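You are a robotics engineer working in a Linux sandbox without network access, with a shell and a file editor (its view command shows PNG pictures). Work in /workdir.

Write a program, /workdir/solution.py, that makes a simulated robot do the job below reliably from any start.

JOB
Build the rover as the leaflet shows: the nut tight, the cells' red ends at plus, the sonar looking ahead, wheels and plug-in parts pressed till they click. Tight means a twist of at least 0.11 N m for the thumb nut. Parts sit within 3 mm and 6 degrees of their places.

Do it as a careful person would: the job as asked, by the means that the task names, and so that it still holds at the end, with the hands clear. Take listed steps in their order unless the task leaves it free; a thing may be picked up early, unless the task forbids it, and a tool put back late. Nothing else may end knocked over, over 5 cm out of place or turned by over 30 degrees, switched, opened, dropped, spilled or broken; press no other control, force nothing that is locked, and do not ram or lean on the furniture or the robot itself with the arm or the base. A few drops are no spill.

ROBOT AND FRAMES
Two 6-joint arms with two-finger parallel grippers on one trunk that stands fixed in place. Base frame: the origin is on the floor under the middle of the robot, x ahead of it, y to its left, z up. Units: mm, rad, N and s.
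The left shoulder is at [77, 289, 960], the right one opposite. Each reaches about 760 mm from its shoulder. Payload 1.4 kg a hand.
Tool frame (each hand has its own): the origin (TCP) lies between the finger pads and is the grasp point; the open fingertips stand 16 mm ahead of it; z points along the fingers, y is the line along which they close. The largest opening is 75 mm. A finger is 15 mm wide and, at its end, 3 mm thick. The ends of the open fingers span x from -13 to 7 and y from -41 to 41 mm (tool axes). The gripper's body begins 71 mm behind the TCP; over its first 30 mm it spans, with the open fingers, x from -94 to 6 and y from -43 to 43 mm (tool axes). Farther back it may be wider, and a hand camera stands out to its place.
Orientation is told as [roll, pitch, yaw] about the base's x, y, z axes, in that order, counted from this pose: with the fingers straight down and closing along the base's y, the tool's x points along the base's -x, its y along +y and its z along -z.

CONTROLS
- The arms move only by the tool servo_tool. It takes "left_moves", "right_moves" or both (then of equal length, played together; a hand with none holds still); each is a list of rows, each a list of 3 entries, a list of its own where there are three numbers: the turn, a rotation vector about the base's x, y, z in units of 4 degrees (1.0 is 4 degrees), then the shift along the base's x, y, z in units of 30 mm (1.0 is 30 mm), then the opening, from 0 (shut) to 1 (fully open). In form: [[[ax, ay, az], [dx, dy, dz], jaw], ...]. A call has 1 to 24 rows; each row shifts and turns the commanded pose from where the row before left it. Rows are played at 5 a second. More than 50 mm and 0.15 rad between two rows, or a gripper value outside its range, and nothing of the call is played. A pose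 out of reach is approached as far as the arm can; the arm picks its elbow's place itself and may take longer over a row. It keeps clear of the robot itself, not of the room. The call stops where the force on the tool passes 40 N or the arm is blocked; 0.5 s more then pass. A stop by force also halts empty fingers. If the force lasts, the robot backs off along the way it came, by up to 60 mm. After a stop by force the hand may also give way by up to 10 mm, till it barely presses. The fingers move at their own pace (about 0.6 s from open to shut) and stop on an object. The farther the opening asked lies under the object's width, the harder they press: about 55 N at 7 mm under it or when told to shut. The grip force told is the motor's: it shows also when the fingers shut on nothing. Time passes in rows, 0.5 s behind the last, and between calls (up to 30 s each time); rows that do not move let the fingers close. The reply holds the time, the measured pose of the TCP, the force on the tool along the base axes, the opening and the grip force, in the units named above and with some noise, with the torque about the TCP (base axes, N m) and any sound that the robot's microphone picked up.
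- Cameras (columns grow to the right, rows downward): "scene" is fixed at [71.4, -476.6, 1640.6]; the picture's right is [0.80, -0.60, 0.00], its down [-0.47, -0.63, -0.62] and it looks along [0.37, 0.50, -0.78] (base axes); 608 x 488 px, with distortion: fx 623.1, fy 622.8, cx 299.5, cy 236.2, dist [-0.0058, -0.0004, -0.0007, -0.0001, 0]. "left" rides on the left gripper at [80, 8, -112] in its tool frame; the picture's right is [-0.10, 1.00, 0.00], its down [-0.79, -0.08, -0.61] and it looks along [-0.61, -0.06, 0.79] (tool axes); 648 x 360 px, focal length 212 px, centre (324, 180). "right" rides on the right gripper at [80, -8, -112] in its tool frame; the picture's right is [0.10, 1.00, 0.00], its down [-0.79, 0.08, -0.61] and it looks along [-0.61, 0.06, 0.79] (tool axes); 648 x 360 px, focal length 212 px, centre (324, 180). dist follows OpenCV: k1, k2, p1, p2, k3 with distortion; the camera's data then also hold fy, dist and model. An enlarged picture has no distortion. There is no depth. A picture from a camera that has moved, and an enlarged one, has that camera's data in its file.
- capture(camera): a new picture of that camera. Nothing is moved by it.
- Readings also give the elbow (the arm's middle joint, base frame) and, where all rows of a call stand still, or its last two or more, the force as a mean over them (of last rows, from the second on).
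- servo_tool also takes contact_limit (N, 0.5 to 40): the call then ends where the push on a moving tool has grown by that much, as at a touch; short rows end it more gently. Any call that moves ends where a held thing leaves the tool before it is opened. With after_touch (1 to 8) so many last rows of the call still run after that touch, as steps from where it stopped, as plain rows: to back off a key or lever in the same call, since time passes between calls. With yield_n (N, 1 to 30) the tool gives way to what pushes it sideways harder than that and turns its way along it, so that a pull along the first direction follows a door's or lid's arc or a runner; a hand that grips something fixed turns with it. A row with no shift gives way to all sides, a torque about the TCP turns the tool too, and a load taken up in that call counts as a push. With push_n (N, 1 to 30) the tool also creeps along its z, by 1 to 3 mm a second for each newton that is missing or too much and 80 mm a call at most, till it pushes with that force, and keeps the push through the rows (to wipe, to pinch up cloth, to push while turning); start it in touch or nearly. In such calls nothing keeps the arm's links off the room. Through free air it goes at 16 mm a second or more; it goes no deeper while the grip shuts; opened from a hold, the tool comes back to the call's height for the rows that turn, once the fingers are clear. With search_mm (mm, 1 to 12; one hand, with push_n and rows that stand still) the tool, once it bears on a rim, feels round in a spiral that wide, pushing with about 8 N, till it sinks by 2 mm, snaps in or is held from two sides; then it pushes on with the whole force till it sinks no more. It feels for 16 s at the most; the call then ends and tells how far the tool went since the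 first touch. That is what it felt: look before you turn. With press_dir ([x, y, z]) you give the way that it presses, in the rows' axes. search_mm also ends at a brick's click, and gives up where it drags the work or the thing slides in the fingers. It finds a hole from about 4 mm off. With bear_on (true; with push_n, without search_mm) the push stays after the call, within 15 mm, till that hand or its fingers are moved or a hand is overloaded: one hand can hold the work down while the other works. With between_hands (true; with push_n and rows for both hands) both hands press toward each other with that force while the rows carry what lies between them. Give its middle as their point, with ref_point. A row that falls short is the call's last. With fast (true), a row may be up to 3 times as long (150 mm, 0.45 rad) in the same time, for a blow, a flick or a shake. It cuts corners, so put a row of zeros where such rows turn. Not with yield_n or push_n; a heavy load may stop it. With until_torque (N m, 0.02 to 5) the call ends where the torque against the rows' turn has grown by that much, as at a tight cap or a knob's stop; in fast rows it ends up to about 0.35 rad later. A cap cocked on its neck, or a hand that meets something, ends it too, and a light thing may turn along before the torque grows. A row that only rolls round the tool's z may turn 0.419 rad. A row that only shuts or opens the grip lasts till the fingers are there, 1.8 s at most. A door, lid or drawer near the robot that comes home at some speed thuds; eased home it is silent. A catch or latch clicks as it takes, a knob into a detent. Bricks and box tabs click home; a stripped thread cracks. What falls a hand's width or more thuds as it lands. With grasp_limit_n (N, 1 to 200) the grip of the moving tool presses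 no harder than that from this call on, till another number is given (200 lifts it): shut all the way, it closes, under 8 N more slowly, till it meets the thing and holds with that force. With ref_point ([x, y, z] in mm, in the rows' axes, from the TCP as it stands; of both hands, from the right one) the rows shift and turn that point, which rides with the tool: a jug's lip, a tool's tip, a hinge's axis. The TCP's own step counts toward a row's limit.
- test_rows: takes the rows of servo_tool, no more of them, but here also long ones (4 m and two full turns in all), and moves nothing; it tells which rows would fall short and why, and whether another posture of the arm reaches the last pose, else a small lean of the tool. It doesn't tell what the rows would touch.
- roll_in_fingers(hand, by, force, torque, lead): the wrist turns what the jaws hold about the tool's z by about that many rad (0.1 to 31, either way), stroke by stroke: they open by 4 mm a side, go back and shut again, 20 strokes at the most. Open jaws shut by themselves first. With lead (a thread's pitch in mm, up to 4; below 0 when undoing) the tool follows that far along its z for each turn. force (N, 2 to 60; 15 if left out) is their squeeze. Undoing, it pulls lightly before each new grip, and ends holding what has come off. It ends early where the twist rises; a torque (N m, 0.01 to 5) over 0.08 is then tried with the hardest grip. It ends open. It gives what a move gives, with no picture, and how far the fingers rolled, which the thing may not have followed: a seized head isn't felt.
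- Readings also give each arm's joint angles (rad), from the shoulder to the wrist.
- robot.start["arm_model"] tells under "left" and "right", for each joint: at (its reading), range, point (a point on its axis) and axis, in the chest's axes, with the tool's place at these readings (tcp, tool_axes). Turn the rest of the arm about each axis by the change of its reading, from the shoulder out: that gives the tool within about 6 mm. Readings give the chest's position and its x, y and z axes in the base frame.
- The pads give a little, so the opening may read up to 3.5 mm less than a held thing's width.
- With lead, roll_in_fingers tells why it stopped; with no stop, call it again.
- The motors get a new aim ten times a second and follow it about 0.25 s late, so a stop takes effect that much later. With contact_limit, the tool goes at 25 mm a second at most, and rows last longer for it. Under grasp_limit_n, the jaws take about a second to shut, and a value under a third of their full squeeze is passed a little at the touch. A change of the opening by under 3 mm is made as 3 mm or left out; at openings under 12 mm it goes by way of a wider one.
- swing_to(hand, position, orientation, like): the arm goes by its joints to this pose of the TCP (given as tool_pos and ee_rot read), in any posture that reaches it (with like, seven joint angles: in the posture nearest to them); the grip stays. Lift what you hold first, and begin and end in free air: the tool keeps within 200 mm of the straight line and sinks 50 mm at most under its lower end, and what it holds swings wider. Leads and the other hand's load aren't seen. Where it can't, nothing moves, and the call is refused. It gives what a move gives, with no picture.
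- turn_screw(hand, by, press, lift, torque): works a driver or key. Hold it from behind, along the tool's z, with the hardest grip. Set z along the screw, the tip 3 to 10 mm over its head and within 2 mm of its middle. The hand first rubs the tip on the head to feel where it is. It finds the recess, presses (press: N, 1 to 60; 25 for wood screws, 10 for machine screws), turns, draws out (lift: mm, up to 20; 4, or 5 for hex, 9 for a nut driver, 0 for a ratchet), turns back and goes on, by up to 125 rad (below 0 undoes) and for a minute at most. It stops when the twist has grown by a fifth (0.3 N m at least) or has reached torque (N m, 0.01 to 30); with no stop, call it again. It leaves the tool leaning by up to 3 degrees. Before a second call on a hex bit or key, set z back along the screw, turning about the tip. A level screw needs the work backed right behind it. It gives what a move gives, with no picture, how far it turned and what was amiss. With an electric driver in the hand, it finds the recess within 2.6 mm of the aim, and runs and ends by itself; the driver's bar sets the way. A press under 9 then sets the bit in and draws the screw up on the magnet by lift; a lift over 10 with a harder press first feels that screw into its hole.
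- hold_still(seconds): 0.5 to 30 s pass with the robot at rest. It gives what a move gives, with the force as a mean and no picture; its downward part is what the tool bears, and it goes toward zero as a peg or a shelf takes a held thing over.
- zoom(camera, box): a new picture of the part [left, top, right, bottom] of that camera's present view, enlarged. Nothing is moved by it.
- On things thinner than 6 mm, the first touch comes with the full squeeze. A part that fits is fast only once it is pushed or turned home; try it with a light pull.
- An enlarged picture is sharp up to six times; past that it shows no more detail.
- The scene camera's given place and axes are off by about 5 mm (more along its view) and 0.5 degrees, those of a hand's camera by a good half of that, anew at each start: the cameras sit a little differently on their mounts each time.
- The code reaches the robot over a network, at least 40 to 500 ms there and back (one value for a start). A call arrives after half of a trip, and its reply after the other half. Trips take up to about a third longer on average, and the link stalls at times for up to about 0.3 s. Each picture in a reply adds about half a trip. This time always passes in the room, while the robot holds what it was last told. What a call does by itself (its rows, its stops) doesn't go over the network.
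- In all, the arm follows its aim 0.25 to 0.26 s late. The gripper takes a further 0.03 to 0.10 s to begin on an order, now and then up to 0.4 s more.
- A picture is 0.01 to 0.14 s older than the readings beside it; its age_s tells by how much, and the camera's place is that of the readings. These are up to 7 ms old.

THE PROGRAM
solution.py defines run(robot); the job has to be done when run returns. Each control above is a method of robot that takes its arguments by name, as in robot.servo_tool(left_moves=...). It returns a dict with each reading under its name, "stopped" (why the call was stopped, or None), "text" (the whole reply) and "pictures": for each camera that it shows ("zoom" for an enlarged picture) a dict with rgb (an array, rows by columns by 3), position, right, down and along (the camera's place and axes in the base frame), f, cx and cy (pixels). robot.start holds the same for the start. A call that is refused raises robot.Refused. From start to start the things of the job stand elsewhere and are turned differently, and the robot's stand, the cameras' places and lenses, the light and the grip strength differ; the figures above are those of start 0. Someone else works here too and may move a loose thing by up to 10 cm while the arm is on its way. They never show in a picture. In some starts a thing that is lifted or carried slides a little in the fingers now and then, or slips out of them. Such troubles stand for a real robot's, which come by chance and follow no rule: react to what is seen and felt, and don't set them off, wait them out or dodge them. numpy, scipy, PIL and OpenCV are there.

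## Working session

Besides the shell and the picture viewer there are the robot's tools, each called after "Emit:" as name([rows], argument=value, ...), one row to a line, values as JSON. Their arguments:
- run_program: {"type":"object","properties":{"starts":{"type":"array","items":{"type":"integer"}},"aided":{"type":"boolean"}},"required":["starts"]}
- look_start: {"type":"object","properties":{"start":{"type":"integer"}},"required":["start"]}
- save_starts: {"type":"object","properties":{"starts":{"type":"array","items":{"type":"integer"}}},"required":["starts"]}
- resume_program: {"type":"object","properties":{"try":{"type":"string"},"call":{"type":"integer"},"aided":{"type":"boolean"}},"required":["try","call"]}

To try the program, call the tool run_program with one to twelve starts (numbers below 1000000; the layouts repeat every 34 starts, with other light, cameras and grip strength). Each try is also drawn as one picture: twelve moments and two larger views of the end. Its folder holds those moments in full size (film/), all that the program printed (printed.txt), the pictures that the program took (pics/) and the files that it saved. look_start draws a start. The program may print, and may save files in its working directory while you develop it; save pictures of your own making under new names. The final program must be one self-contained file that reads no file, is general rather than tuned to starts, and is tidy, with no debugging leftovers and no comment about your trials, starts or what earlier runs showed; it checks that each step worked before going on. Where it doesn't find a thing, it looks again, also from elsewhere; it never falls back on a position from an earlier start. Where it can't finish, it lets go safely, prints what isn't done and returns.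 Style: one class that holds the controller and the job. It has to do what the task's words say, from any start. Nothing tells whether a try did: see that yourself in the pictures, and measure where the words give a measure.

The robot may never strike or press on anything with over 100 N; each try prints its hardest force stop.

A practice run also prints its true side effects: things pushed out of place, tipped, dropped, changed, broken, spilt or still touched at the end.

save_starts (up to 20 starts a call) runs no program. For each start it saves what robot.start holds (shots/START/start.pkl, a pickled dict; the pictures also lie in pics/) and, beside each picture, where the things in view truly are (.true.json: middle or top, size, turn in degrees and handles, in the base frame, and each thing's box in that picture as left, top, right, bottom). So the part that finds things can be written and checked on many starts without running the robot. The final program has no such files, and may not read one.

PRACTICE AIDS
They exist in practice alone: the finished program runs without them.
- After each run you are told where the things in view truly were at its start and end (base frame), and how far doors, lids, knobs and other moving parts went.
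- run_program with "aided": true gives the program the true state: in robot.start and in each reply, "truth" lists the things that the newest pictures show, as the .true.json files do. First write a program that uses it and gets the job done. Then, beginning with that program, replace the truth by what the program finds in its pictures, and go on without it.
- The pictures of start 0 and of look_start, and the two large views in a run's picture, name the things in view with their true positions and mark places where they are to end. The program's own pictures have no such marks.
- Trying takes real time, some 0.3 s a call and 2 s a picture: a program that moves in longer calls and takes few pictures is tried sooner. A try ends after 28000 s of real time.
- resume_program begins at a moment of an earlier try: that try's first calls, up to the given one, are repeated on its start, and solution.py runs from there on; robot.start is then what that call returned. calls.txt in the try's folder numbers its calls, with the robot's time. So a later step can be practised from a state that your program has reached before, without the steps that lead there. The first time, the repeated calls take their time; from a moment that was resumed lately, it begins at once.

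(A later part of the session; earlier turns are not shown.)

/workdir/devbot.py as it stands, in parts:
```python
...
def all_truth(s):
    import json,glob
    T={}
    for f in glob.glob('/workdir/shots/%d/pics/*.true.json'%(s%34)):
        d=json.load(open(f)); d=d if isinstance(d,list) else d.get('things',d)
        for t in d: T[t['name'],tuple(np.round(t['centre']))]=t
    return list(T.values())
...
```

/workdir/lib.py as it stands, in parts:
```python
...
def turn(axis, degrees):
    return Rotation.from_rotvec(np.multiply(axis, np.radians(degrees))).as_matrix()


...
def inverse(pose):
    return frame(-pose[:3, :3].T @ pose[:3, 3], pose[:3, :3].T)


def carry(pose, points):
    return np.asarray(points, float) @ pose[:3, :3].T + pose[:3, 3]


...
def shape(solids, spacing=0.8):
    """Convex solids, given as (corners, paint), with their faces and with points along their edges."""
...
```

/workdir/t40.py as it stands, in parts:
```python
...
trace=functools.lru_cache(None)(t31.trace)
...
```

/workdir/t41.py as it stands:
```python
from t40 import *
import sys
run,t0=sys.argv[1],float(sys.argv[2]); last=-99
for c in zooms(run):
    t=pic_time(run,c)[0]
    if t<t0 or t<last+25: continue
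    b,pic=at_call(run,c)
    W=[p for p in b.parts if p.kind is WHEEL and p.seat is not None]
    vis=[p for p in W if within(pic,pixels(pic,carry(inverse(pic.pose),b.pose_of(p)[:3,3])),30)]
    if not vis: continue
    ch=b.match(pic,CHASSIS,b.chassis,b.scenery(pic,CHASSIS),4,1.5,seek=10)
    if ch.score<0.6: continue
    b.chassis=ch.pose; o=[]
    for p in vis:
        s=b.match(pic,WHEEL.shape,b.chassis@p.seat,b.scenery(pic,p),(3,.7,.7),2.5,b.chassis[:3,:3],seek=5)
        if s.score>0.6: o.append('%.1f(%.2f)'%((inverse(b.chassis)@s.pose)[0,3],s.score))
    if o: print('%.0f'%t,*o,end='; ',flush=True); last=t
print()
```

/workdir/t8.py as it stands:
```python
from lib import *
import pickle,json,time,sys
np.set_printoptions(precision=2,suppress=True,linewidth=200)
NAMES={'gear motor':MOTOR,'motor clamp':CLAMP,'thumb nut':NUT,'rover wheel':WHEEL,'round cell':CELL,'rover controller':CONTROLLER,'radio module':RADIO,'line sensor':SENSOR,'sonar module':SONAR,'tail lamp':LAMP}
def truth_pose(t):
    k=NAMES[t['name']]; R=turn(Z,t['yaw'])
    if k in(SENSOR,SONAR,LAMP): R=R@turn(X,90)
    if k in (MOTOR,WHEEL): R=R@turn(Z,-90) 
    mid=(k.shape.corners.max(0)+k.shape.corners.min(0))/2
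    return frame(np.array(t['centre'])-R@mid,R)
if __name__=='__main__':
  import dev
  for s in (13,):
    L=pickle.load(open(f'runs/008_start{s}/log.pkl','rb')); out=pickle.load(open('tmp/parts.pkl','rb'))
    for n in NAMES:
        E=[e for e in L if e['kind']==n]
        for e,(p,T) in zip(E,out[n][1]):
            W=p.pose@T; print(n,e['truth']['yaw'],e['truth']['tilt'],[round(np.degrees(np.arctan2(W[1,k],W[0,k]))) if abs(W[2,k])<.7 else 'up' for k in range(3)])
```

View /workdir/tmp/m.png

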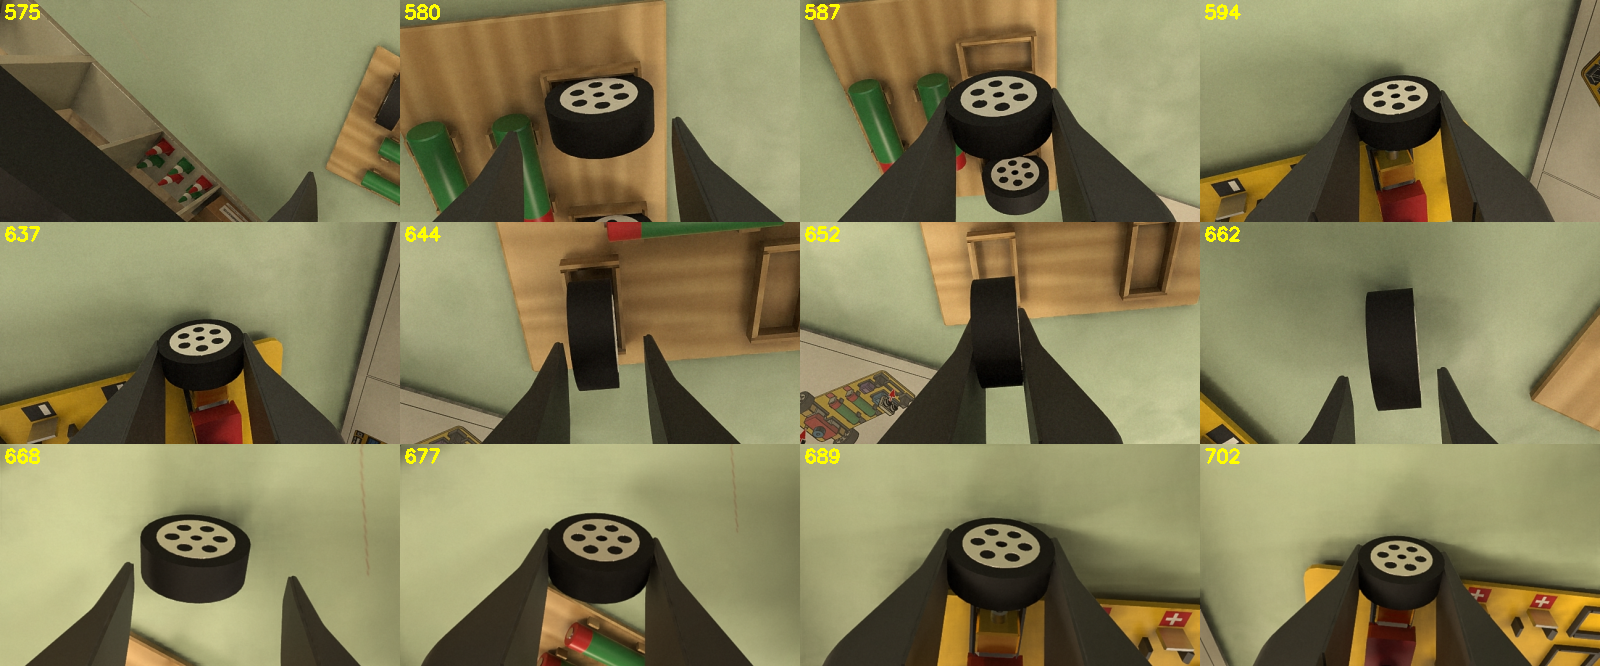

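```bash
cd /workdir && cat > t43.py <<'E'
from t40 import *
import sys
for run in sys.argv[1:]:
    s=int(run.split('start')[1]); TR=all_truth(s)
    yaw=[t['yaw'] for t in TR if t['name']=='rover wheel']
    T=trace(run); ts=np.array([t[0] for t in T]); at=lambda t:T[np.abs(ts-t).argmin()]
    out=[]; R=np.eye(3); side=None; g=None; kind=None
    L=[l.split() for l in open('runs/%s/log.txt'%run)]
    for i,w in enumerate(L):
        if w[0]=='CK': 
            if 'cell' in w: break
            continue
        t=float(w[0])
        if w[1]=='plan':
            kind=w[2] if w[2]=='wheel' else ('motor' if w[2]=='gear' else None); side=[x for x in w if x in('left','right')][0]; seat='SEAT' in w
        if kind and w[1]=='grip':
            R0=at(t)[2][side][0][:3,:3]; wd=at(t)[2][side][4]; k=np.abs(ts-t).argmin()
            end=next((ts[j-1] for j in range(k+3,len(T)) if T[j][2][side][4]>wd+6.5),None)
            if end is None: continue
            R=at(end)[2][side][0][:3,:3]@R0.T@R
            if seat:
                ch=at(end)[1]; x=carry(inverse(ch),at(end)[2][side][0][:3,3])[0]
                if kind=='wheel':
                    a=turn(Z,yaw[0]+90)[:,0]; A=ch[:3,:3].T@R
                    out.append('W x%+.0f axis_x %+.0f up_y %+.0f'%(np.sign(x),(A@a)[0],np.degrees(np.arctan2((A@Z)[1],(A@Z)[2]))))
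                else: A=ch[:3,:3].T@R; out.append('M x%+.0f up_y %+.0f'%(np.sign(x),np.degrees(np.arctan2((A@Z)[1],(A@Z)[2]))))
                R=np.eye(3)
        if w[1]=='gripped': out.append('|squeeze %.0f'%t)
        if w[1]=='heard': out.append(w[2])
    print(run,yaw,'; '.join(out))
E
OMP_NUM_THREADS=1 python3 t43.py 065_start{1,3,9,11,25,29} $(cd runs; ls -d 062_*); for r in 1:1300 3:1250 11:1200 25:1380 29:1400; do echo $r; OMP_NUM_THREADS=1 python3 t41.py 065_start${r%:*} ${r#*:}; done
```

```text
065_start1 [-157.0, -157.0] M x-1 up_y -0; M x+1 up_y -1; W x-1 axis_x +1 up_y +1; W x+1 axis_x +1 up_y -13; |squeeze 1086; snap; |squeeze 1182
065_start3 [165.0, 165.0] M x-1 up_y +1; M x+1 up_y +0; W x+1 axis_x +1 up_y -4; W x-1 axis_x +1 up_y -5; |squeeze 1117; snap
065_start9 [-152.0, -152.0] M x-1 up_y -0; M x+1 up_y -0; W x-1 axis_x +1 up_y -15; W x+1 axis_x +1 up_y -2; |squeeze 1111; snap
065_start11 [175.0, 175.0] M x+1 up_y -1; M x-1 up_y +1; W x-1 axis_x -1 up_y +1; W x+1 axis_x -1 up_y +4; |squeeze 1067; snap
065_start25 [-178.0, -178.0] M x-1 up_y -0; M x+1 up_y -1; W x-1 axis_x -1 up_y -1; W x+1 axis_x -1 up_y -18; |squeeze 1250; snap
065_start29 [173.0, 173.0] M x-1 up_y -0; M x+1 up_y +0; W x+1 axis_x +1 up_y -2; W x-1 axis_x -1 up_y -17; |squeeze 1299; snap; snap
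062_start14 [-177.0, -177.0] M x-1 up_y -0; M x+1 up_y +1; W x-1 axis_x +1 up_y -14; W x+1 axis_x +1 up_y -0; |squeeze 1399; snap
062_start2 [174.0, 174.0] M x-1 up_y -0; M x+1 up_y -0; W x-1 axis_x -1 up_y +1; W x+1 axis_x -1 up_y -16; |squeeze 1101; snap
062_start22 [-167.0, -167.0] M x-1 up_y -0; M x+1 up_y -0; W x-1 axis_x -1 up_y -16; W x+1 axis_x +1 up_y -0; |squeeze 1120; |squeeze 1180; snap; snap; |squeeze 1252; |squeeze 1310; |squeeze 1366; |squeeze 1424
062_start25 [-178.0, -178.0] M x-1 up_y -0; M x+1 up_y -1; W x-1 axis_x +1 up_y +0; W x-1 axis_x -1 up_y +5; W x+1 axis_x +0 up_y -15; |squeeze 1655; |squeeze 1719; |squeeze 1785; |squeeze 1852; |squeeze 1912; |squeeze 1974
062_start29 [173.0, 173.0] M x-1 up_y +0; M x+1 up_y +0; W x+1 axis_x -1 up_y +0; W x-1 axis_x +0 up_y -1; W x+1 axis_x -1 up_y -0
062_start3 [165.0, 165.0] M x-1 up_y +0; M x+1 up_y -0
062_start4 [178.0, 178.0] M x-1 up_y +0; M x+1 up_y -0; W x+1 axis_x -1 up_y +2; W x-1 axis_x +1 up_y -17; |squeeze 1544; |squeeze 1623; |squeeze 1690; |squeeze 1767; |squeeze 1829
062_start5 [-179.0, -179.0] M x-1 up_y -0; M x-1 up_y -0; M x+1 up_y -1; W x+1 axis_x -1 up_y -1; W x-1 axis_x -1 up_y +1; |squeeze 1403; snap
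1:1300
1318 59.9(0.96); 1452 -59.5(0.79); 1669 -58.6(0.79); 1863 59.6(0.84) -59.2(0.89); 1940 -59.1(0.96); 1968 -59.2(0.96); 2059 59.4(0.85); 
3:1250
1268 59.8(0.93); 1773 59.6(0.97) -62.1(0.95); 1816 60.8(0.82) -61.6(0.94); 
11:1200
1200 61.1(0.93); 1372 -60.9(0.81); 1678 62.4(0.90); 1708 62.4(0.91); 1735 62.4(0.92); 
25:1380
1381 60.6(0.94); 1895 60.5(0.89); 1952 61.5(0.95); 1977 61.6(0.94); 2038 61.5(0.95); 2067 63.0(0.93); 
29:1400
1408 59.9(0.96); 1439 60.1(0.94); 1486 62.2(0.86); 1591 -59.0(0.90); 1724 -59.6(0.93); 1884 60.8(0.79); 2079 -59.7(0.96); 2109 -59.7(0.96); 
```

```bash
cd /workdir; python3 - <<'E'
import cv2,numpy as np
out=[]
for c,(u,v) in ((587,(197,95)),(594,(196,95)),(637,(199,117)),(580,(198,95)),(668,(196,93)),(677,(195,95)),(689,(201,100)),(702,(201,113))):
    im=cv2.imread('runs/065_start9/pics/%d_zoom.png'%c); k=im.shape[1]/400; s=int(65*k)
    im=cv2.resize(cv2.getRectSubPix(im,(2*s,2*s*3//4),(u*k,v*k)),(480,360),interpolation=cv2.INTER_CUBIC); im=(255*(im/255.)**.7).astype(np.uint8); cv2.putText(im,str(c),(4,16),0,.55,(0,255,255),2); out.append(im)
cv2.imwrite('tmp/m.png',np.vstack([np.hstack(out[:4]),np.hstack(out[4:])]))
E
```

```text
(no output)
```

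View /workdir/tmp/m.png

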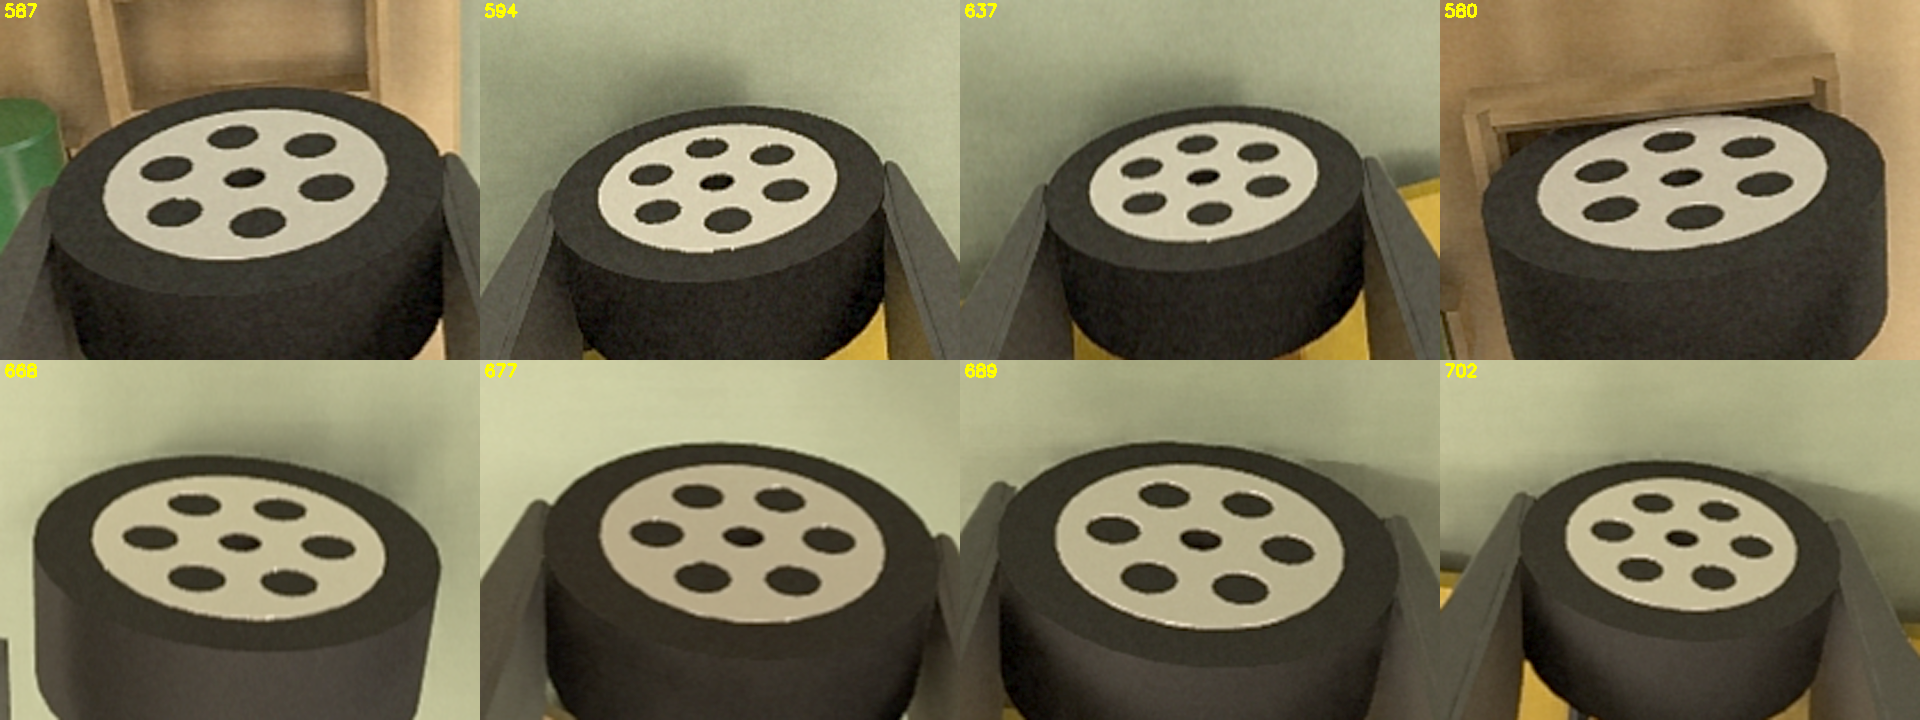

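```bash
cd /workdir; OMP_NUM_THREADS=1 python3 - <<'E'
from devbot import *
for s in range(34):
    T=all_truth(s); W=[t for t in T if t['name']=='rover wheel']; C=[t for t in T if t['name']=='round cell']
    y=np.mean([t['centre'][:2] for t in W],0)-np.mean([t['centre'][:2] for t in C],0); x=np.degrees(np.arctan2(y[1],y[0]))-90
    w=lambda a:round((a+180)%360-180)
    print(s,len(W),len(C),[w(t['yaw']+90-x) for t in W],[w(t['yaw']-x) for t in C],np.round(np.mean([t['centre'][:2] for t in W],0)),round(x),end=' | ')
E
echo; cat src/g_survey.py
```

```text
0 2 2 [0, 0] [0, 0] [598. 274.] -98 | 1 2 2 [0, 0] [0, 0] [508. 328.] -67 | 2 2 2 [0, 0] [0, 0] [534. 291.] -96 | 3 2 2 [1, 1] [1, 1] [632. 432.] -106 | 4 2 2 [0, 0] [0, 0] [536. 225.] -92 | 5 2 2 [0, 0] [0, 0] [538. 189.] -89 | 6 2 2 [0, 0] [0, 0] [518. 254.] -117 | 7 2 2 [0, 0] [0, 0] [542. 301.] -91 | 8 2 2 [0, 0] [0, 0] [517. 195.] -93 | 9 2 2 [0, 0] [0, 0] [448. 155.] -62 | 10 2 2 [-1, -1] [-1, -1] [507. 360.] -76 | 11 2 2 [0, 0] [0, 0] [486. 379.] -95 | 12 2 2 [-1, -1] [-1, -1] [567. 292.] -110 | 13 2 2 [0, 0] [0, 0] [498. 219.] -91 | 14 2 2 [0, 0] [0, 0] [477. 224.] -87 | 15 2 2 [0, 0] [0, 0] [472. 354.] -103 | 16 2 2 [0, 0] [0, 0] [472. 134.] -103 | 17 2 2 [0, 0] [0, 0] [432. 234.] -97 | 18 2 2 [0, 0] [0, 0] [480. 103.] -98 | 19 2 2 [0, 0] [0, 0] [482. 346.] -92 | 20 2 2 [0, 0] [0, 0] [585. 243.] -87 | 21 2 2 [0, 0] [0, 0] [588. 252.] -80 | 22 2 2 [0, 0] [0, 0] [482. 202.] -77 | 23 2 2 [0, 0] [0, 0] [542. 290.] -112 | 24 2 2 [1, 1] [1, 1] [597. 341.] -89 | 25 2 2 [1, 1] [1, 1] [596. 278.] -89 | 26 2 2 [-1, -1] [-1, -1] [480. 141.] -77 | 27 2 2 [0, 0] [0, 0] [514. 240.] -62 | 28 2 2 [-1, -1] [-1, -1] [490. 180.] -90 | 29 2 2 [0, 0] [0, 0] [476. 226.] -97 | 30 2 2 [-1, -1] [-1, -1] [585. 135.] -94 | 31 2 2 [0, 0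] [0, 0] [516. 249.] -92 | 32 2 2 [0, 0] [0, 0] [492. 140.] -99 | 33 2 2 [0, 0] [0, 0] [597. 236.] -94 | 

    # ------------------------------------------------------------ finding things

    def overlook(self, arm, ahead, aside):
        """Go to a high pose from which the table is seen round a place."""
        side = np.sign(arm.root[1])
        tilt = np.clip((ahead - 360) / 6, 5, 35)
        place = (270 + 2 * tilt, side * np.clip(side * aside, 20, 460), self.table() + 335)
        self.travel(arm, solve(arm, frame(place, turn(Y, -tilt) @ DOWN))[0], 3)

    def spot_chassis(self, arm):
        """Look for the yellow deck in all that a hand's camera sees."""
        pic = self.snap(arm, np.r_[0, 0, arm.lens.size])
        red, yellow, _ = np.moveaxis(tints(pic), -1, 0)
        for points, area in blobs(pic, (yellow > 0.85) & (red > 0.05) & (red < 0.5), self.table() + DECK, 16)[:3]:
            if area < 2500 or not 200 < np.median(points[:, 0]) < 800:
                continue
            middle, (first, second), degrees = cv2.minAreaRect(points[:, :2].astype(np.float32))
            close = self.photo(arm, np.r_[middle, self.table()], 300)
            for heading in degrees + 90 * (first > second) + np.array([0, 180]):
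                before = self.chassis, self.learnt.copy()
                self.expect_chassis(middle, heading)
                if self.see_chassis(close, 25, 9):
                    return True
                self.chassis, self.learnt = before
        return False

    def find_chassis(self):
        for ahead, aside in ((480, 100), (480, -100), (400, 250), (400, -250), (560, 200), (560, -200)):
            arm = self.arms[aside < 0]
            self.overlook(arm, ahead, aside)
            if self.spot_chassis(arm):
                return
        raise Setback("the chassis is nowhere to be seen")

    def learn_tint(self, pic):
        """The table's colour in this camera, from beside the chassis."""
        uv = self.random.uniform(0, 1, (20000, 2)) * pic.size
        beyond = (np.abs(carry(inverse(self.chassis), on_plane(pic, uv, self.table()))[:, :2]) - (50, 122)).max(axis=1)
        u, v = uv[(beyond > 10) & (beyond < 70)].astype(int).T
        samples = tints(pic)[v, u]
        pic.arm.table_tint = commonest_tint(samples, np.median(samples, axis=0))

    def size_up(self, pic, kind, place, ups, leaning=False):
        """The best fit of a kind of part that rests near a place with one of the axes up."""
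        others, tries = self.scenery(pic), []
        leans = [np.zeros(3), X, Y, -X, -Y][:5 if leaning else 1]
        for up, lean in itertools.product(ups, leans):
            ways = len(variants(kind, lying(kind, up, place, 0)))
            for heading in np.arange(0, 360 / ways, 15):
                pose = nudged(lying(kind, up, place, heading), np.r_[4 * Z * lean.any(), 0.35 * lean])
                tries.append((*slide(pic, kind.shape, inverse(pic.pose) @ pose, others, 0.4 * kind.size.max() + 6, 1.0), pose))
        fits = []
        for local, _, pose in sorted(tries, key=lambda tried: -tried[1])[:10 if leaning else 4]:
            pose[:3, 3] = on_plane(pic, pixels(pic, local[:3, 3]), pose[2, 3])
            fits.append(self.match(pic, kind.shape, pose, others, *((5, 12) if leaning else ((10, 10, 2.5), (0.7, 0.7, 12)))))
        return max(fits, key=lambda seen: seen.score)

    def convinces(self, pic, kind, seen):
        """Whether a fit shows a whole part, with its outline and, as a shadow has not, its colour."""
        if seen.score < kind.likeness + 0.08 or not within(pic, pixels(pic, carry(seen.local, kind.shape.corners)), 3).all():
            return False
        points = carry(seen.local, self.random.uniform(-0.45, 0.45, (400, 3)) * kind.size)
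        paints = cast([(kind.shape, seen.local), *self.scenery(pic)], np.zeros(3), unit(points))[1]
        u, v = pixels(pic, points[paints == PAINT[kind.paint]]).astype(int).clip(0, pic.size - 1).T
        self.tell("colour", kind.name, len(u), round(painted(pic, kind.paint)[v, u].sum() / max(1, len(u)), 2))
        return painted(pic, kind.paint)[v, u].sum() >= 0.15 * len(u)

    def clues(self, pic, kind):
        """Places on the table, not taken by known things, that show about as much of a kind's colour as it has."""
        places, table, wood = [], painted(pic, "table"), painted(pic, "wood")
        areas = np.prod(kind.size) / kind.size
        ring = np.array([turn(Z, a)[0] for a in range(0, 360, 15)]) * (0.6 * kind.size.max() + 8)
        for points, area in blobs(pic, painted(pic, kind.paint), self.table() + np.median(kind.size) / 2, 3):
            place = points.mean(axis=0)
            local = carry(inverse(pic.pose), np.vstack([place, place + ring]))
            uv = pixels(pic, local[1:])
            u, v = uv[within(pic, uv, 0)].astype(int).T
            if (0.15 * areas.min() < area < 1.3 * np.linalg.norm(areas) and 200 < place[0] < 800
                    and np.linalg.norm(local[0]) < 650 and (table | wood)[v, u].sum() > 5
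                    and np.isinf(cast(self.scenery(pic), np.zeros(3), unit(local[:1]))[0][0])):
                places.append(np.r_[place[:2], self.table() + BOARD * (wood[v, u].sum() > table[v, u].sum())])
        return places

    def missing(self):
        return [kind for kind in SEARCH_ORDER if sum(part.kind is kind for part in self.parts) < len(kind.seats)]

    def gather(self, pic, any_way):
        """Take a closer look at whatever in a picture could be a missing part."""
        for kind in self.missing():
            for place in self.clues(pic, kind):
                if kind not in self.missing() or any(np.linalg.norm(self.pose_of(part)[:2, 3] - place[:2]) < 12 for part in self.parts):
                    continue
                close = self.photo(pic.arm, place + 8 * Z, 70 + kind.size.max())
                for ups in (kind.rests[:1], kind.rests[1:])[:1 + any_way]:
                    seen = self.size_up(close, kind, place, ups)
                    self.tell("clue", kind, close, seen)
                    if self.convinces(close, kind, seen):
                        self.parts.append(Part(kind, tidied(kind, seen.pose), place[2] - self.table()))
                        break

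    def oddities(self, pic, kind):
        """The pixels of the chassis that show no deck where it should be bare, or a kind's colour where nothing has it."""
        uv = 3 * np.indices(pic.size // 3).T + 1.5
        paints = cast(self.scenery(pic), np.zeros(3), rays_at(pic, uv).reshape(-1, 3))[1].reshape(uv.shape[:2])
        unlike = np.abs(PALETTE - PALETTE[PAINT[kind.paint]]).max(axis=1) > 50
        unlike[[PAINT["table"], PAINT["finger"], PAINT["unsure"]]] = False
        deck, other = (cv2.resize(cv2.erode(mask.astype(np.uint8), np.ones((3, 3))), pic.size, interpolation=cv2.INTER_NEAREST) > 0
                       for mask in (paints == PAINT["deck"], unlike[paints]))
        return (deck & ~painted(pic, "gold")) | (other & painted(pic, kind.paint))

    def gather_strays(self, arm):
        """Find the missing parts that have come to lie on the chassis."""
        pic = self.sight_chassis(arm, self.chassis[:3, 3], 4, 2, 220)
        for kind in self.missing():
            height = self.table() + DECK + 3
            for points, area in blobs(pic, self.oddities(pic, kind), height + np.median(kind.size) / 2, 4)[:2]:
                if kind in self.missing() and area > 0.2 * np.prod(kind.size) / kind.size.max():
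                    place = np.r_[points.mean(axis=0)[:2], height]
                    close = self.sight_chassis(arm, place, span=80 + kind.size.max())
                    seen = self.size_up(close, kind, place, kind.rests, leaning=True)
                    self.tell("clue", kind, close, seen)
                    if self.convinces(close, kind, seen):
                        self.parts.append(Part(kind, tidied(kind, seen.pose)))

    def scan(self, arm, any_way=False):
        """Note the bare table and the wheel rest, and find missing parts, in what a camera sees beyond its fingers."""
        (width, height), places = arm.lens.size, MAP_PLACES + self.table() * Z
        for left in (0, 0.45 * width):
            pic = self.snap(arm, (left, 0, left + 0.55 * width, 0.55 * height))
            local = carry(inverse(pic.pose), places)
            uv = pixels(pic, local)
            shown = within(pic, uv, 1) & (local[..., 2] > 50) & (np.linalg.norm(local, axis=-1) < 800)
            on_deck = carry(inverse(self.chassis), on_plane(pic, uv[shown], self.table() + DECK / 2))
            shown[shown] = (np.abs(on_deck[:, :2]) > (62, 135)).any(axis=1)
            u, v = uv[shown].astype(int).T
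            for paint, known in (("table", self.bare), ("wood", self.wood)):
                known[shown] |= cv2.morphologyEx(painted(pic, paint).astype(np.uint8), cv2.MORPH_OPEN, np.ones((5, 5)))[v, u] > 0
            self.gather(pic, any_way)

    def chart(self):
        """Guess how high all else stands: the wider a patch that is not seen to be flat, the higher."""
        known = np.zeros(MAP_SHAPE, np.float32)
        for body, pose in [(CHASSIS, self.chassis)] + [(part.kind.shape, self.pose_of(part)) for part in self.parts]:
            stamp(known, body, pose)
        self.bare = joined(self.bare | (grown(known, 16) > 0), [self.chassis[:3, 3]])
        board = cv2.morphologyEx(self.wood.astype(np.uint8), cv2.MORPH_OPEN, np.ones((4, 4)))
        board = cv2.morphologyEx(board, cv2.MORPH_CLOSE, np.ones((25, 25))) > 0
        self.board |= joined(board, [part.pose[:3, 3] for part in self.parts if part.floor == BOARD and part.seat is None])
        behind = np.maximum.accumulate(self.bare, axis=0) | (MAP_PLACES[..., 0] > 500)
        width = cv2.distanceTransform((behind & ~self.bare & ~(self.board & self.wood)).astype(np.uint8), cv2.DIST_L2, 3) * CELL_MM
        cone = np.minimum(3.5 * np.maximum(width - 3, 0), np.where(MAP_PLACES[..., 0] > 480, 300, 100))
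        for part in self.parts:
            if part.kind is WHEEL and part.floor == BOARD and part.seat is None:
                stamp(self.frames, WHEEL_FRAME, frame((*part.pose[:2, 3], BOARD), part.pose[:3, :3]))
        self.ground = np.max([cone, BOARD * self.board, self.frames], axis=0).astype(np.float32)
        self.bare &= ~self.board

    def survey(self):
        ahead, aside = self.chassis[:2, 3]
        for arm in self.arms[::-1]:
            for farther, wider in ((60, 90), (-70, 270)):
                self.overlook(arm, ahead + farther, aside + wider * np.sign(arm.root[1]))
                self.scan(arm)
        self.chart()
```

```bash
cd /workdir && cat src/h_plan.py src/h_station.py
```

```text
    # ------------------------------------------------------------ planning

    def obstacles(self, *without):
        heights = self.heights(*without)
        return SimpleNamespace(close=grown(heights, 2), near=grown(heights, 6), wide=grown(heights, 14))

    def costs(self, arm, tools, opening, obstacles):
        """How awkward each tool pose is to come down to; endless where it is out of reach or meets something."""
        angles, room = self.feasible(arm, tools)
        above = tools.copy()
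        above[:, 2, 3] += 30
        room = np.minimum(room, self.feasible(arm, above)[1] + 0.1)
        good = np.flatnonzero((room > 0.1) & (np.abs(angles[:, 0]) < 1.3) & (tools[:, 0, 3] > 180))
        ends, rest = hand_points(opening)
        good = good[headroom(obstacles.close, tools[good], ends) > 1]
        good = good[headroom(obstacles.near, tools[good], rest) > 4]
        wrists = links(arm, angles[good])[1][:, 3:5] - 60 * Z
        good = good[(wrists[..., 2] > obstacles.wide[cells_of(wrists)]).all(axis=1)]
        tight = ((headroom(obstacles.near, tools[good], ends) < 1) * 0.5
                 + np.clip(1 - headroom(obstacles.wide, tools[good], rest) / 15, 0, 1))
        costs = np.full(len(tools), np.inf)
        costs[good] = tight + 4 * np.maximum(0, 0.4 - room[good]) + 0.1 * np.abs(angles[good, 5])
        return costs

    def free_spots(self, part, obstacles, count=16):
        """Places on bare table, well apart, where a part can be put down, each with a cost."""
        bare = self.bare & (obstacles.close < self.table() + 1) & ~self.kept_clear
        room = cv2.distanceTransform(bare.astype(np.uint8), cv2.DIST_L2, 3) * CELL_MM
        places = MAP_PLACES[..., :2]
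        reach = np.min([np.linalg.norm(places - arm.root[:2], axis=-1) for arm in self.arms], axis=0)
        merit = (np.minimum(room, 70) - 0.5 * np.maximum(0, np.abs(reach - 350) - 70)
                 - 0.1 * np.linalg.norm(places - self.chassis[:2, 3], axis=-1))
        merit[room < np.linalg.norm(part.kind.shape.corners, axis=1).max() + 14] = -np.inf
        spots = []
        while len(spots) < count and np.isfinite(merit.max()):
            best = np.unravel_index(merit.argmax(), MAP_SHAPE)
            spots.append((np.r_[places[best], self.table()], (70 - merit[best]) / 60))
            merit[np.linalg.norm(places - places[best], axis=-1) < 45] = -np.inf
        if not spots:
            raise Setback("there is no room on the table")
        return spots

    def seating_costs(self, arm, kind, poses, hold):
        """What tells against each seat: a weak push; for a wheel, its spin, a slant sweep and a wrist that cannot raise it."""
        angles, places = solve(arm, poses @ hold.pose)[0], poses[:, :3, 3]
        if kind is WHEEL:
            _, joints, axes = links(arm, angles)
            ways = np.cross(axes, places[:, None] - joints)
            slant = np.sum(unit(ways[:, HEADING]) * poses[:, :3, 0], axis=1)
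            return np.maximum(0, 40 - np.abs(ways[:, 4, 2])) / 4 + 10 * (1 - poses[:, 2, 2]) + 4 * (1 - slant ** 2)
        return np.maximum(0, 1.35 * kind.push - self.strength(arm, angles, places, -Z)[0]) / 2 if kind.push else 0

    def whim(self, count=None):
        """Something to add to costs, so that a step that has failed is tried another way."""
        return 0.6 * self.tries * self.random.random(count)

    def best_moves(self, kind, starts, goals, goal_costs, seating, obstacles):
        """For each start pose, the cheapest way to take the part and bring it to one of the goal poses."""
        takes, puts = (np.array([variants(kind, pose) for pose in poses]) for poses in (starts, goals))
        if not seating:
            puts = puts[:, :1]
        goal_costs, puts = np.repeat(goal_costs, puts.shape[1]), puts.reshape(-1, 4, 4)
        totals, moves = np.full(len(starts), np.inf), [None] * len(starts)
        for hold, arm in itertools.product(holds(kind, upward(starts[0]), upward(goals[0]), seating), self.arms):
            tools = takes @ hold.pose
            take = self.costs(arm, tools.reshape(-1, 4, 4), hold.width + 8, obstacles).reshape(takes.shape[:2])
            if np.isinf(take.min()):
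                continue
            put = self.costs(arm, puts @ hold.pose, hold.width + (2 if seating else 8), obstacles) + goal_costs
            if seating and (good := np.isfinite(put)).any():
                put[good] += self.seating_costs(arm, kind, puts[good], hold)
            tilting = (hold.tilts[0] / 45) ** 2 + (hold.tilts[1] / (14 if seating else 45)) ** 2
            cost = take.min(axis=1) + put.min() + tilting + hold.width / 100 + self.whim()
            for k in np.flatnonzero(cost < totals):
                totals[k], moves[k] = cost[k], SimpleNamespace(
                    arm=arm, hold=hold, start=takes[k, take[k].argmin()], goal=puts[put.argmin()], seating=seating,
                    chassis=self.chassis)
        return totals, moves

    def plan(self, part, seats):
        """The first move of the shortest series that brings a part to a seat, putting it down on the way if need be.

        With no seats, it is a move that puts the part out of the way. Where there is no such move, it is None.
        """
        kind, obstacles = part.kind, self.obstacles(part)
        spots = functools.lru_cache(None)(lambda: self.free_spots(part, obstacles))

        def onward(starts, stops):
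            if not stops and not seats:
                return np.zeros(len(starts)), None
            goals, costs = staged(stops) if stops else (self.chassis @ np.array(seats), np.zeros(len(seats)))
            if not len(goals) or (not stops and upward(starts[0])[2] != 1):
                return np.full(len(starts), np.inf), [None] * len(starts)
            return self.best_moves(kind, starts, goals, costs, not stops, obstacles)

        @functools.lru_cache(None)
        def staged(stops):
            poses, costs = resting_poses(kind, np.array(stops[0]), spots())
            ways = len(variants(kind, poses[0, 0]))
            distinct = max(1, poses.shape[1] // ways)
            costs = costs + np.tile(onward(poses[:, :distinct].reshape(-1, 4, 4), stops[1:])[0].reshape(-1, distinct),
                                    poses.shape[1] // distinct)
            return poses[np.isfinite(costs)], costs[np.isfinite(costs)]

        flat, usual = part.floor is not None, [tuple(rest) for rest in kind.rests[:2]]
        best, start = (np.inf, None), laid_flat(kind, part.pose, self.table() + part.floor) if flat else part.pose
        for length in range(0 if seats and flat else 1, 5):
            for stops in itertools.product(*[dict.fromkeys(usual + [tuple(upward(start))]), usual, usual, usual][:length]):
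                ups = np.array([upward(start), *stops])
                if (ups[-1][2] == 1 or not seats) and all(a @ b >= 0 for a, b in zip(ups, ups[1:])):
                    (cost,), (move,) = onward(start[None], stops)
                    if cost + 3 * length < best[0]:
                        best = cost + 3 * length, move
            if best[0] < 3 * length + 6:
                break
        return best[1]

    # ------------------------------------------------------------ the chassis's place

    def awkwardness(self, poses):
        """How ill each pose of the chassis suits the work: both arms have to press the wheels, and one all the rest."""
        roots = np.array([arm.root[:2] for arm in self.arms])
        marks = np.einsum("nij,pj->npi", poses[:, :2], [(0, PEG, 0, 1), (0, FRONT, 0, 1), (0, AXLE, 0, 1)])
        spans = marks[:, :, None] - roots
        levers, sideways = np.linalg.norm(spans, axis=-1), np.abs(np.einsum("nai,ni->na", spans[:, 2], poses[:, :2, 1]))
        excess = np.c_[levers[:, 0].min(axis=1) - 470, levers[:, 1].min(axis=1) - 420, levers[:, 2].max(axis=1) - 560,
                       sideways.max(axis=1) - 365, 75 - np.abs(marks[:, 2, 1])]
        return np.maximum(0, excess).sum(axis=1) / 12 + (poses[:, 0, 0] / 0.3) ** 2

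    def plan_station(self):
        """The poses through which the chassis is slid to a good place, and the loose parts that are in its way."""
        loose = [part for part in self.parts if part.seat is None]
        outlines = np.array([carry(part.pose, block(part.kind.size)) for part in loose]).reshape(-1, 8, 3)
        late = np.array([part.kind not in (MOTOR, CLAMP, NUT) for part in loose], bool)
        goals = np.array([self.chassis] + [
            frame((x, y, self.chassis[2, 3]), turn(Z, heading + off)) for x in range(350, 460, 10)
            for y in range(-200, 201, 10) for heading in (-90, 90) for off in range(-20, 21, 10)])
        deck, hubs = (np.array(list(itertools.product(np.linspace(-x, x, 13), np.linspace(*y, 25), [0])))
                      for x, y in ((58, (-130, 130)), (92, (AXLE - 30, AXLE + 30))))
        costs, best = self.awkwardness(goals) + (np.arange(len(goals)) > 0), (np.inf, [self.chassis], [])
        for k in np.argsort(costs):
            if costs[k] > best[0]:
                break
            way = gap(self.chassis, goals[k])
            if not self.bare[cells_of(carry(goals[k], np.vstack([deck, hubs])))].all() or abs(way[5]) > 2:
                continue
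            count = int(np.linalg.norm(way[:3]) / 8 + abs(way[5]) * 14) + 1
            path = [nudged(self.chassis, way * share) for share in np.linspace(0, 1, count + 1)[1:]]
            local = np.array([carry(inverse(pose), outlines)[..., :2] for pose in path])
            in_way = overlap(local, (60, 132)).any(axis=0) | overlap(local[-1], (66, 136))
            in_way = in_way * (k > 0) | overlap(local[-1] - (0, AXLE), (125, 36)) & late | overlap(local[-1] - (0, AXLE), (75, 14))
            cost = costs[k] + 0.7 * in_way.sum() + count / 25
            if cost < best[0] and all(self.bare[cells_of(carry(pose, 0.9 * deck))].all() for pose in path):
                best = cost, path, list(itertools.compress(loose, in_way))
        return best[1:]

    def keep_clear(self, path):
        """Reserve the table that the chassis sweeps, and that which the hands need beside the wheels."""
        zone = np.zeros(MAP_SHAPE, np.float32)
        for pose in path:
            stamp(zone, SimpleNamespace(bodies=[block((112, 256, 2))]), pose)
        stamp(zone, SimpleNamespace(bodies=[block((330, 70, 2), (0, AXLE, 0))]), path[-1])
        self.kept_clear = zone > 0

    def plan_drag(self, path):
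        """The arm, and its tool's pose on the chassis, that holds a pair of cell clips through most of the poses."""
        obstacles, options = self.obstacles(), []
        for arm, x, y, tilt, spin in itertools.product(self.arms, (-24, 24), CELL_ROWS, range(-20, 21, 10), (0, 180)):
            hold = frame((x, y, DECK + 3), turn(Y, tilt) @ turn(Z, spin) @ DOWN) @ frame(-TIP)
            rooms = np.minimum.accumulate(self.feasible(arm, np.array(path) @ hold)[1])
            cost = self.costs(arm, shifted(self.chassis @ hold, 10 * Z)[None], 33, obstacles)[0] + (tilt / 20) ** 2
            options.append((cost + 20 * np.mean(rooms < 0.1) + 4 * np.mean(np.maximum(0, 0.4 - rooms)), arm, hold, rooms))
        cost, arm, hold, rooms = min(options, key=lambda option: option[0])
        if not cost < 20:
            raise Setback("the chassis is out of reach")
        return arm, hold, np.array(path)[rooms >= 0.1]

    def drag(self, path):
        arm, hold, path = self.plan_drag(path)
        arm.opening = 35.0
        self.travel(arm, solve(arm, shifted(self.chassis @ hold, 45 * Z))[0], 3)
        for height in (20, 0):
            self.sight_chassis(arm, carry(self.chassis, hold[:3, 3]), 5, 2)
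            self.settle(arm, shifted(self.chassis @ hold, height * Z))
        self.grip(arm, 0)
        if abs(self.width(arm) - 23.5) > 3:
            self.let_go(arm, 35)
            raise Setback("the fingers missed the chassis")
        hold = inverse(self.chassis) @ self.tool(arm)
        self.follow(arm, solve(arm, path @ hold)[0], 3)
        self.relax(arm)
        moved = self.tool(arm) @ inverse(hold)
        self.expect_chassis(moved[:2, 3], np.degrees(np.arctan2(moved[1, 0], moved[0, 0])))
        self.let_go(arm, 35)
        self.sight_chassis(arm, self.chassis[:3, 3], 8, 4)

    def station(self):
        """Slide the chassis to where the arms work well on it, first putting aside the parts that are in the way."""
        path, in_way = self.plan_station() if self.tries < 4 else ([self.chassis], [])
        self.keep_clear(path)
        self.tell("station", path[-1][:2, 3], np.degrees(np.arctan2(path[-1][1, 0], path[-1][0, 0])), [part.kind.name for part in in_way])
        for part in in_way:
            if move := self.plan(part, []):
                self.take(part, move)
                self.put_down(part, move)
        if np.greater(apart(self.chassis, path[-1]), 1).any():
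            self.drag(path)
            if np.greater(apart(self.chassis, path[-1]), (12, 6)).any():
                raise Setback("the chassis is not yet in its place")
        self.keep_clear([self.chassis])
        self.bearable = self.awkwardness(self.chassis[None])[0] + 2.5
```

```bash
cd /workdir && cat src/g_see.py
```

```text
    # ------------------------------------------------------------ looking

    def photo(self, arm, point, span):
        """An enlarged picture that shows about span mm round a point."""
        camera = self.tool(arm) @ self.mount(arm)
        local = carry(inverse(camera), point)
        half = arm.lens.size / 2 / np.clip(arm.lens.size[1] * local[2] / (arm.lens.f * span), 1, 6)
        middle = np.clip(pixels(arm.lens, local), half, arm.lens.size - half)
        return self.snap(arm, np.r_[middle - half, middle + half])

    def snap(self, arm, box):
        reply = self.robot.zoom(camera=arm.side, box=[int(round(side)) for side in box])
        self.note({**self.reading, "heard": "", **reply})
        pic = picture(reply["pictures"]["zoom"])
        pic.arm, pic.motors, pic.trend = arm, self.motors(arm), arm.trend
        pic.fingers = finger_shape(round(self.width(arm) + (1.5 if arm.load else 0), 1))
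        self.place_camera(pic)
        return pic

    def place_camera(self, pic):
        pic.joints = pic.motors + self.bend(pic.arm, pic.motors, pic.trend)
        pic.tool = links(pic.arm, pic.joints)[0]
        pic.pose = pic.tool @ self.mount(pic.arm)

    def scenery(self, pic, without=None):
        """All known things but one, with their poses in the camera's axes."""
        things = [(pic.fingers, pic.tool)] + ([] if without is CHASSIS else [(CHASSIS, self.chassis)])
        for part in self.parts:
            if part is not without:
                holder = next((arm for arm in self.arms if arm.load is part), None)
                things.append((part.kind.shape, self.tool(holder) @ part.held if holder else self.pose_of(part)))
        return [(body, inverse(pic.pose) @ pose) for body, pose in things]

    def match(self, pic, body, pose, others, mm, degrees, axes=np.eye(3), seek=0.0, turns=(0,)):
        """Fit a shape that is guessed to within so many mm and degrees.

        It is first sought up to seek mm off in the picture, with each of the turns about the vertical.
        The result's mark is its score, less a little for how far it lies from the guess.
        """
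        guess = inverse(pic.pose) @ pose
        starts = [guess]
        if seek:
            tries = [slide(pic, body, inverse(pic.pose) @ nudged(pose, np.r_[0, 0, 0, np.radians(by) * Z]), others, seek,
                           max(0.7, seek / 35)) for by in turns]
            starts = [start for start, _ in sorted(tries, key=lambda tried: -tried[1])]
        reaches = (5, 3, 3, 2, 1.2, 0.7, 0.5, 0.4)[0 if len(turns) > 1 else 2:]
        weight = spread(mm, degrees, pic.pose[:3, :3].T @ axes)

        def fitted(start, reaches):
            result = fit(pic, body, start, others, guess, weight, reaches)
            result.mark = result.score - 0.006 * gap(guess, result.pose) @ weight @ gap(guess, result.pose)
            return result

        result = fitted(starts[0], reaches)
        for start in starts[1:3]:
            if result.score < 0.68:
                result = max(result, fitted(start, reaches), key=lambda tried: tried.mark)
        for _ in range(10):
            if not 0.2 < result.score < 0.68:
                break
            jolt = self.random.multivariate_normal(np.zeros(6), np.linalg.inv(weight + spread(1.3, 5)))
            result = max(result, fitted(nudged(result.pose, jolt), (1.2, 0.7, 0.5, 0.4)), key=lambda tried: tried.mark)
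        result.local, result.pose = result.pose, pic.pose @ result.pose
        return result

    def update(self, residual, noise):
        """Kalman step on what is learnt; residual() gives what a measurement misses by, and the slopes of that."""
        prior = self.learnt.copy()
        for _ in range(4):
            miss, slopes_ = residual()
            miss, total = miss + slopes_ @ (self.learnt - prior), slopes_ @ self.doubt @ slopes_.T + noise
            gain = np.linalg.solve(total, slopes_ @ self.doubt).T
            self.adopt(prior + gain @ miss)
        if miss @ np.linalg.solve(total, miss) > 45:
            self.adopt(prior)
            return False
        self.doubt -= gain @ total @ gain.T
        return True

    def learn_mount(self, arm):
        """Find where the camera sits on the hand from the outline of the fingers."""
        for _ in range(2):
            pic = self.photo(arm, carry(self.tool(arm), (0, 0, -12)), 85)
            seen = self.match(pic, pic.fingers, pic.tool, [], 4, 0.4, seek=9)
            if seen.score > 0.55:
                break
        else:
            return False
        mount = inverse(seen.local)
        lever = swayed(mount[:3, :3], mount[:3, 3])
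        noise = lever @ np.linalg.inv(seen.weight + spread(10, 2)) @ lever.T + np.linalg.inv(spread(0.2, 0.05))
        return self.update(lambda: (gap(self.mount(arm), mount), np.eye(len(self.learnt))[arm.mount_slots]), noise)

    def resting_chassis(self):
        *place, heading = self.learnt[CHASSIS_SLOTS]
        return frame(place, turn(Z, np.degrees(heading)))

    def loosen_chassis(self, mm, degrees):
        self.doubt[[60, 61, 63], [60, 61, 63]] += np.array([mm, mm, np.radians(degrees)]) ** 2

    def expect_chassis(self, place, heading):
        """Forget where the chassis was, for a new guess."""
        self.learnt[CHASSIS_SLOTS][[0, 1, 3]] = *place, np.radians(heading)
        self.chassis = self.resting_chassis()
        self.loosen_chassis(60, 20)

    def learn_from_chassis(self, pic, seen):
        """The chassis lies flat on the table, so each sight of it tells how the arm's readings err."""
        arm = pic.arm

        def residual():
            self.place_camera(pic)
            pose, slopes_ = pic.pose @ seen.local, np.zeros((6, len(self.learnt)))
            slopes_[:, arm.joint_slots] = jacobian(arm, pic.joints, pose[:3, 3]) @ bends(arm, pic.motors, pic.trend)
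            slopes_[:, arm.mount_slots] = swayed(pic.tool[:3, :3], pose[:3, 3] - pic.pose[:3, 3])
            slopes_[:, arm.base_slots] = swayed(np.eye(3), pose[:3, 3] - carry(arm.base, arm.root))
            slopes_[:, CHASSIS_SLOTS] = -np.eye(6)[:, [0, 1, 2, 5]]
            return gap(pose, self.resting_chassis()), slopes_

        both, wobble = np.kron(np.eye(2), pic.pose[:3, :3]), 0.0012 * jacobian(arm, pic.joints, seen.pose[:3, 3])
        noise = both @ np.linalg.inv(seen.weight / 2 + spread(50, 20)) @ both.T + wobble @ wobble.T
        noise += np.linalg.inv(spread(0.2, 0.05))
        if not self.update(residual, noise):
            self.loosen_chassis(100, 60)
            self.update(residual, noise)
        self.place_camera(pic)
        self.chassis = pic.pose @ seen.local

    def see_chassis(self, pic, mm=3.0, degrees=1.0):
        others = self.scenery(pic, CHASSIS)
        seen = self.match(pic, CHASSIS, self.chassis, others, mm, degrees, seek=2.5 * mm,
                          turns=3 * np.arange(-(degrees // 2), degrees // 2 + 1))
        if seen.score > 0.6 and seen.count > 150:
            self.learn_from_chassis(pic, seen)
            return True
        return False

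    def sight_chassis(self, arm, point, mm=3.0, degrees=1.0, span=130):
        """Look at the chassis round a point; gives the picture."""
        for more in (1, 3):
            pic = self.photo(arm, point, span * more ** 0.5)
            if self.see_chassis(pic, mm * more, degrees * more):
                return pic
        raise Setback("the chassis is not where it was")

    def viewpoints(self, arm, target, near, far, count=4000):
        """Joint angles and camera poses, drawn at random, from which a point is seen clear of the fingers."""
        draw = self.random.uniform
        axes = Rotation.from_euler("ZYX", draw((-180, -50, -20), (180, 50, 20), (count, 3)), degrees=True).as_matrix() @ DOWN
        mount = self.mount(arm)
        sight = np.einsum("nij,nj->ni", axes @ mount[:3, :3], unit(draw((-0.3, -0.55, 1), (0.3, -0.3, 1), (count, 3))))
        tools = np.tile(np.eye(4), (count, 1, 1))
        tools[:, :3, :3], tools[:, :3, 3] = axes, target - sight * draw(near, far, (count, 1)) - axes @ mount[:3, 3]
        angles, room = self.feasible(arm, tools)
        good = (room > 0.2) & (sight[:, 2] < -0.3) & (tools[:, 0, 3] > 230) & (np.abs(angles[:, 0]) < 1.15)
        good[good] = headroom(grown(self.heights(), 20), tools[good], np.vstack(hand_points(FULL_OPENING))) > 30
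        return angles[good], tools[good] @ mount

    def look_from(self, target, near, far, merit):
        """Bring a camera to where it sees a target from the way, of those it can, that has the most merit; gives the arm."""
        options = []
        for arm in self.arms:
            angles, cameras = self.viewpoints(arm, target, near, far)
            marks = (merit(unit(cameras[:, :3, 3] - target)) - 0.06 * np.abs(angles - self.joints(arm)).max(axis=1)
                     - np.linalg.norm(cameras[:, :3, 3] - target, axis=1) / 2000)
            options += [(marks.max(), arm, angles[marks.argmax()])] if len(marks) else []
        if not options:
            raise Setback("a place on the table cannot be looked at")
        _, arm, angles = max(options, key=lambda option: option[0])
        self.travel(arm, angles, 3)
        return arm

    def look_down(self, target):
        return self.look_from(target, 170, 420, lambda ways: ways[:, 2])

    def calibrate(self, arm, views=6):
        """Look at the chassis in postures that differ in every joint."""
        taken, seen = [], 0
        for _ in range(views + 4):
            angles, cameras = self.viewpoints(arm, self.chassis[:3, 3], 220, 420)
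            steep = unit(cameras[:, :3, 3] - self.chassis[:3, 3])[:, 2] > 0.55
            novelty = np.min([np.linalg.norm((angles - old) * (1, 1.5, 1, 1.5, 1.5, 0.6), axis=1) for old in taken]
                             or [-np.linalg.norm(angles - FOLDED, axis=1)], axis=0)
            taken.append(angles[np.argmax(np.minimum(novelty, 1.2) + 9 * steep - 0.2 * np.abs(angles - self.joints(arm)).max(axis=1))])
            self.travel(arm, taken[-1], 3)
            rough = np.sqrt(self.doubt[arm.joint_slots, arm.joint_slots][3, 3]) * 400 + 3
            pic = self.photo(arm, self.chassis[:3, 3], 260)
            if self.see_chassis(pic, rough, rough / 4):
                seen += 1
                self.learn_tint(pic)
            if seen == views:
                break
        return seen >= 3
```

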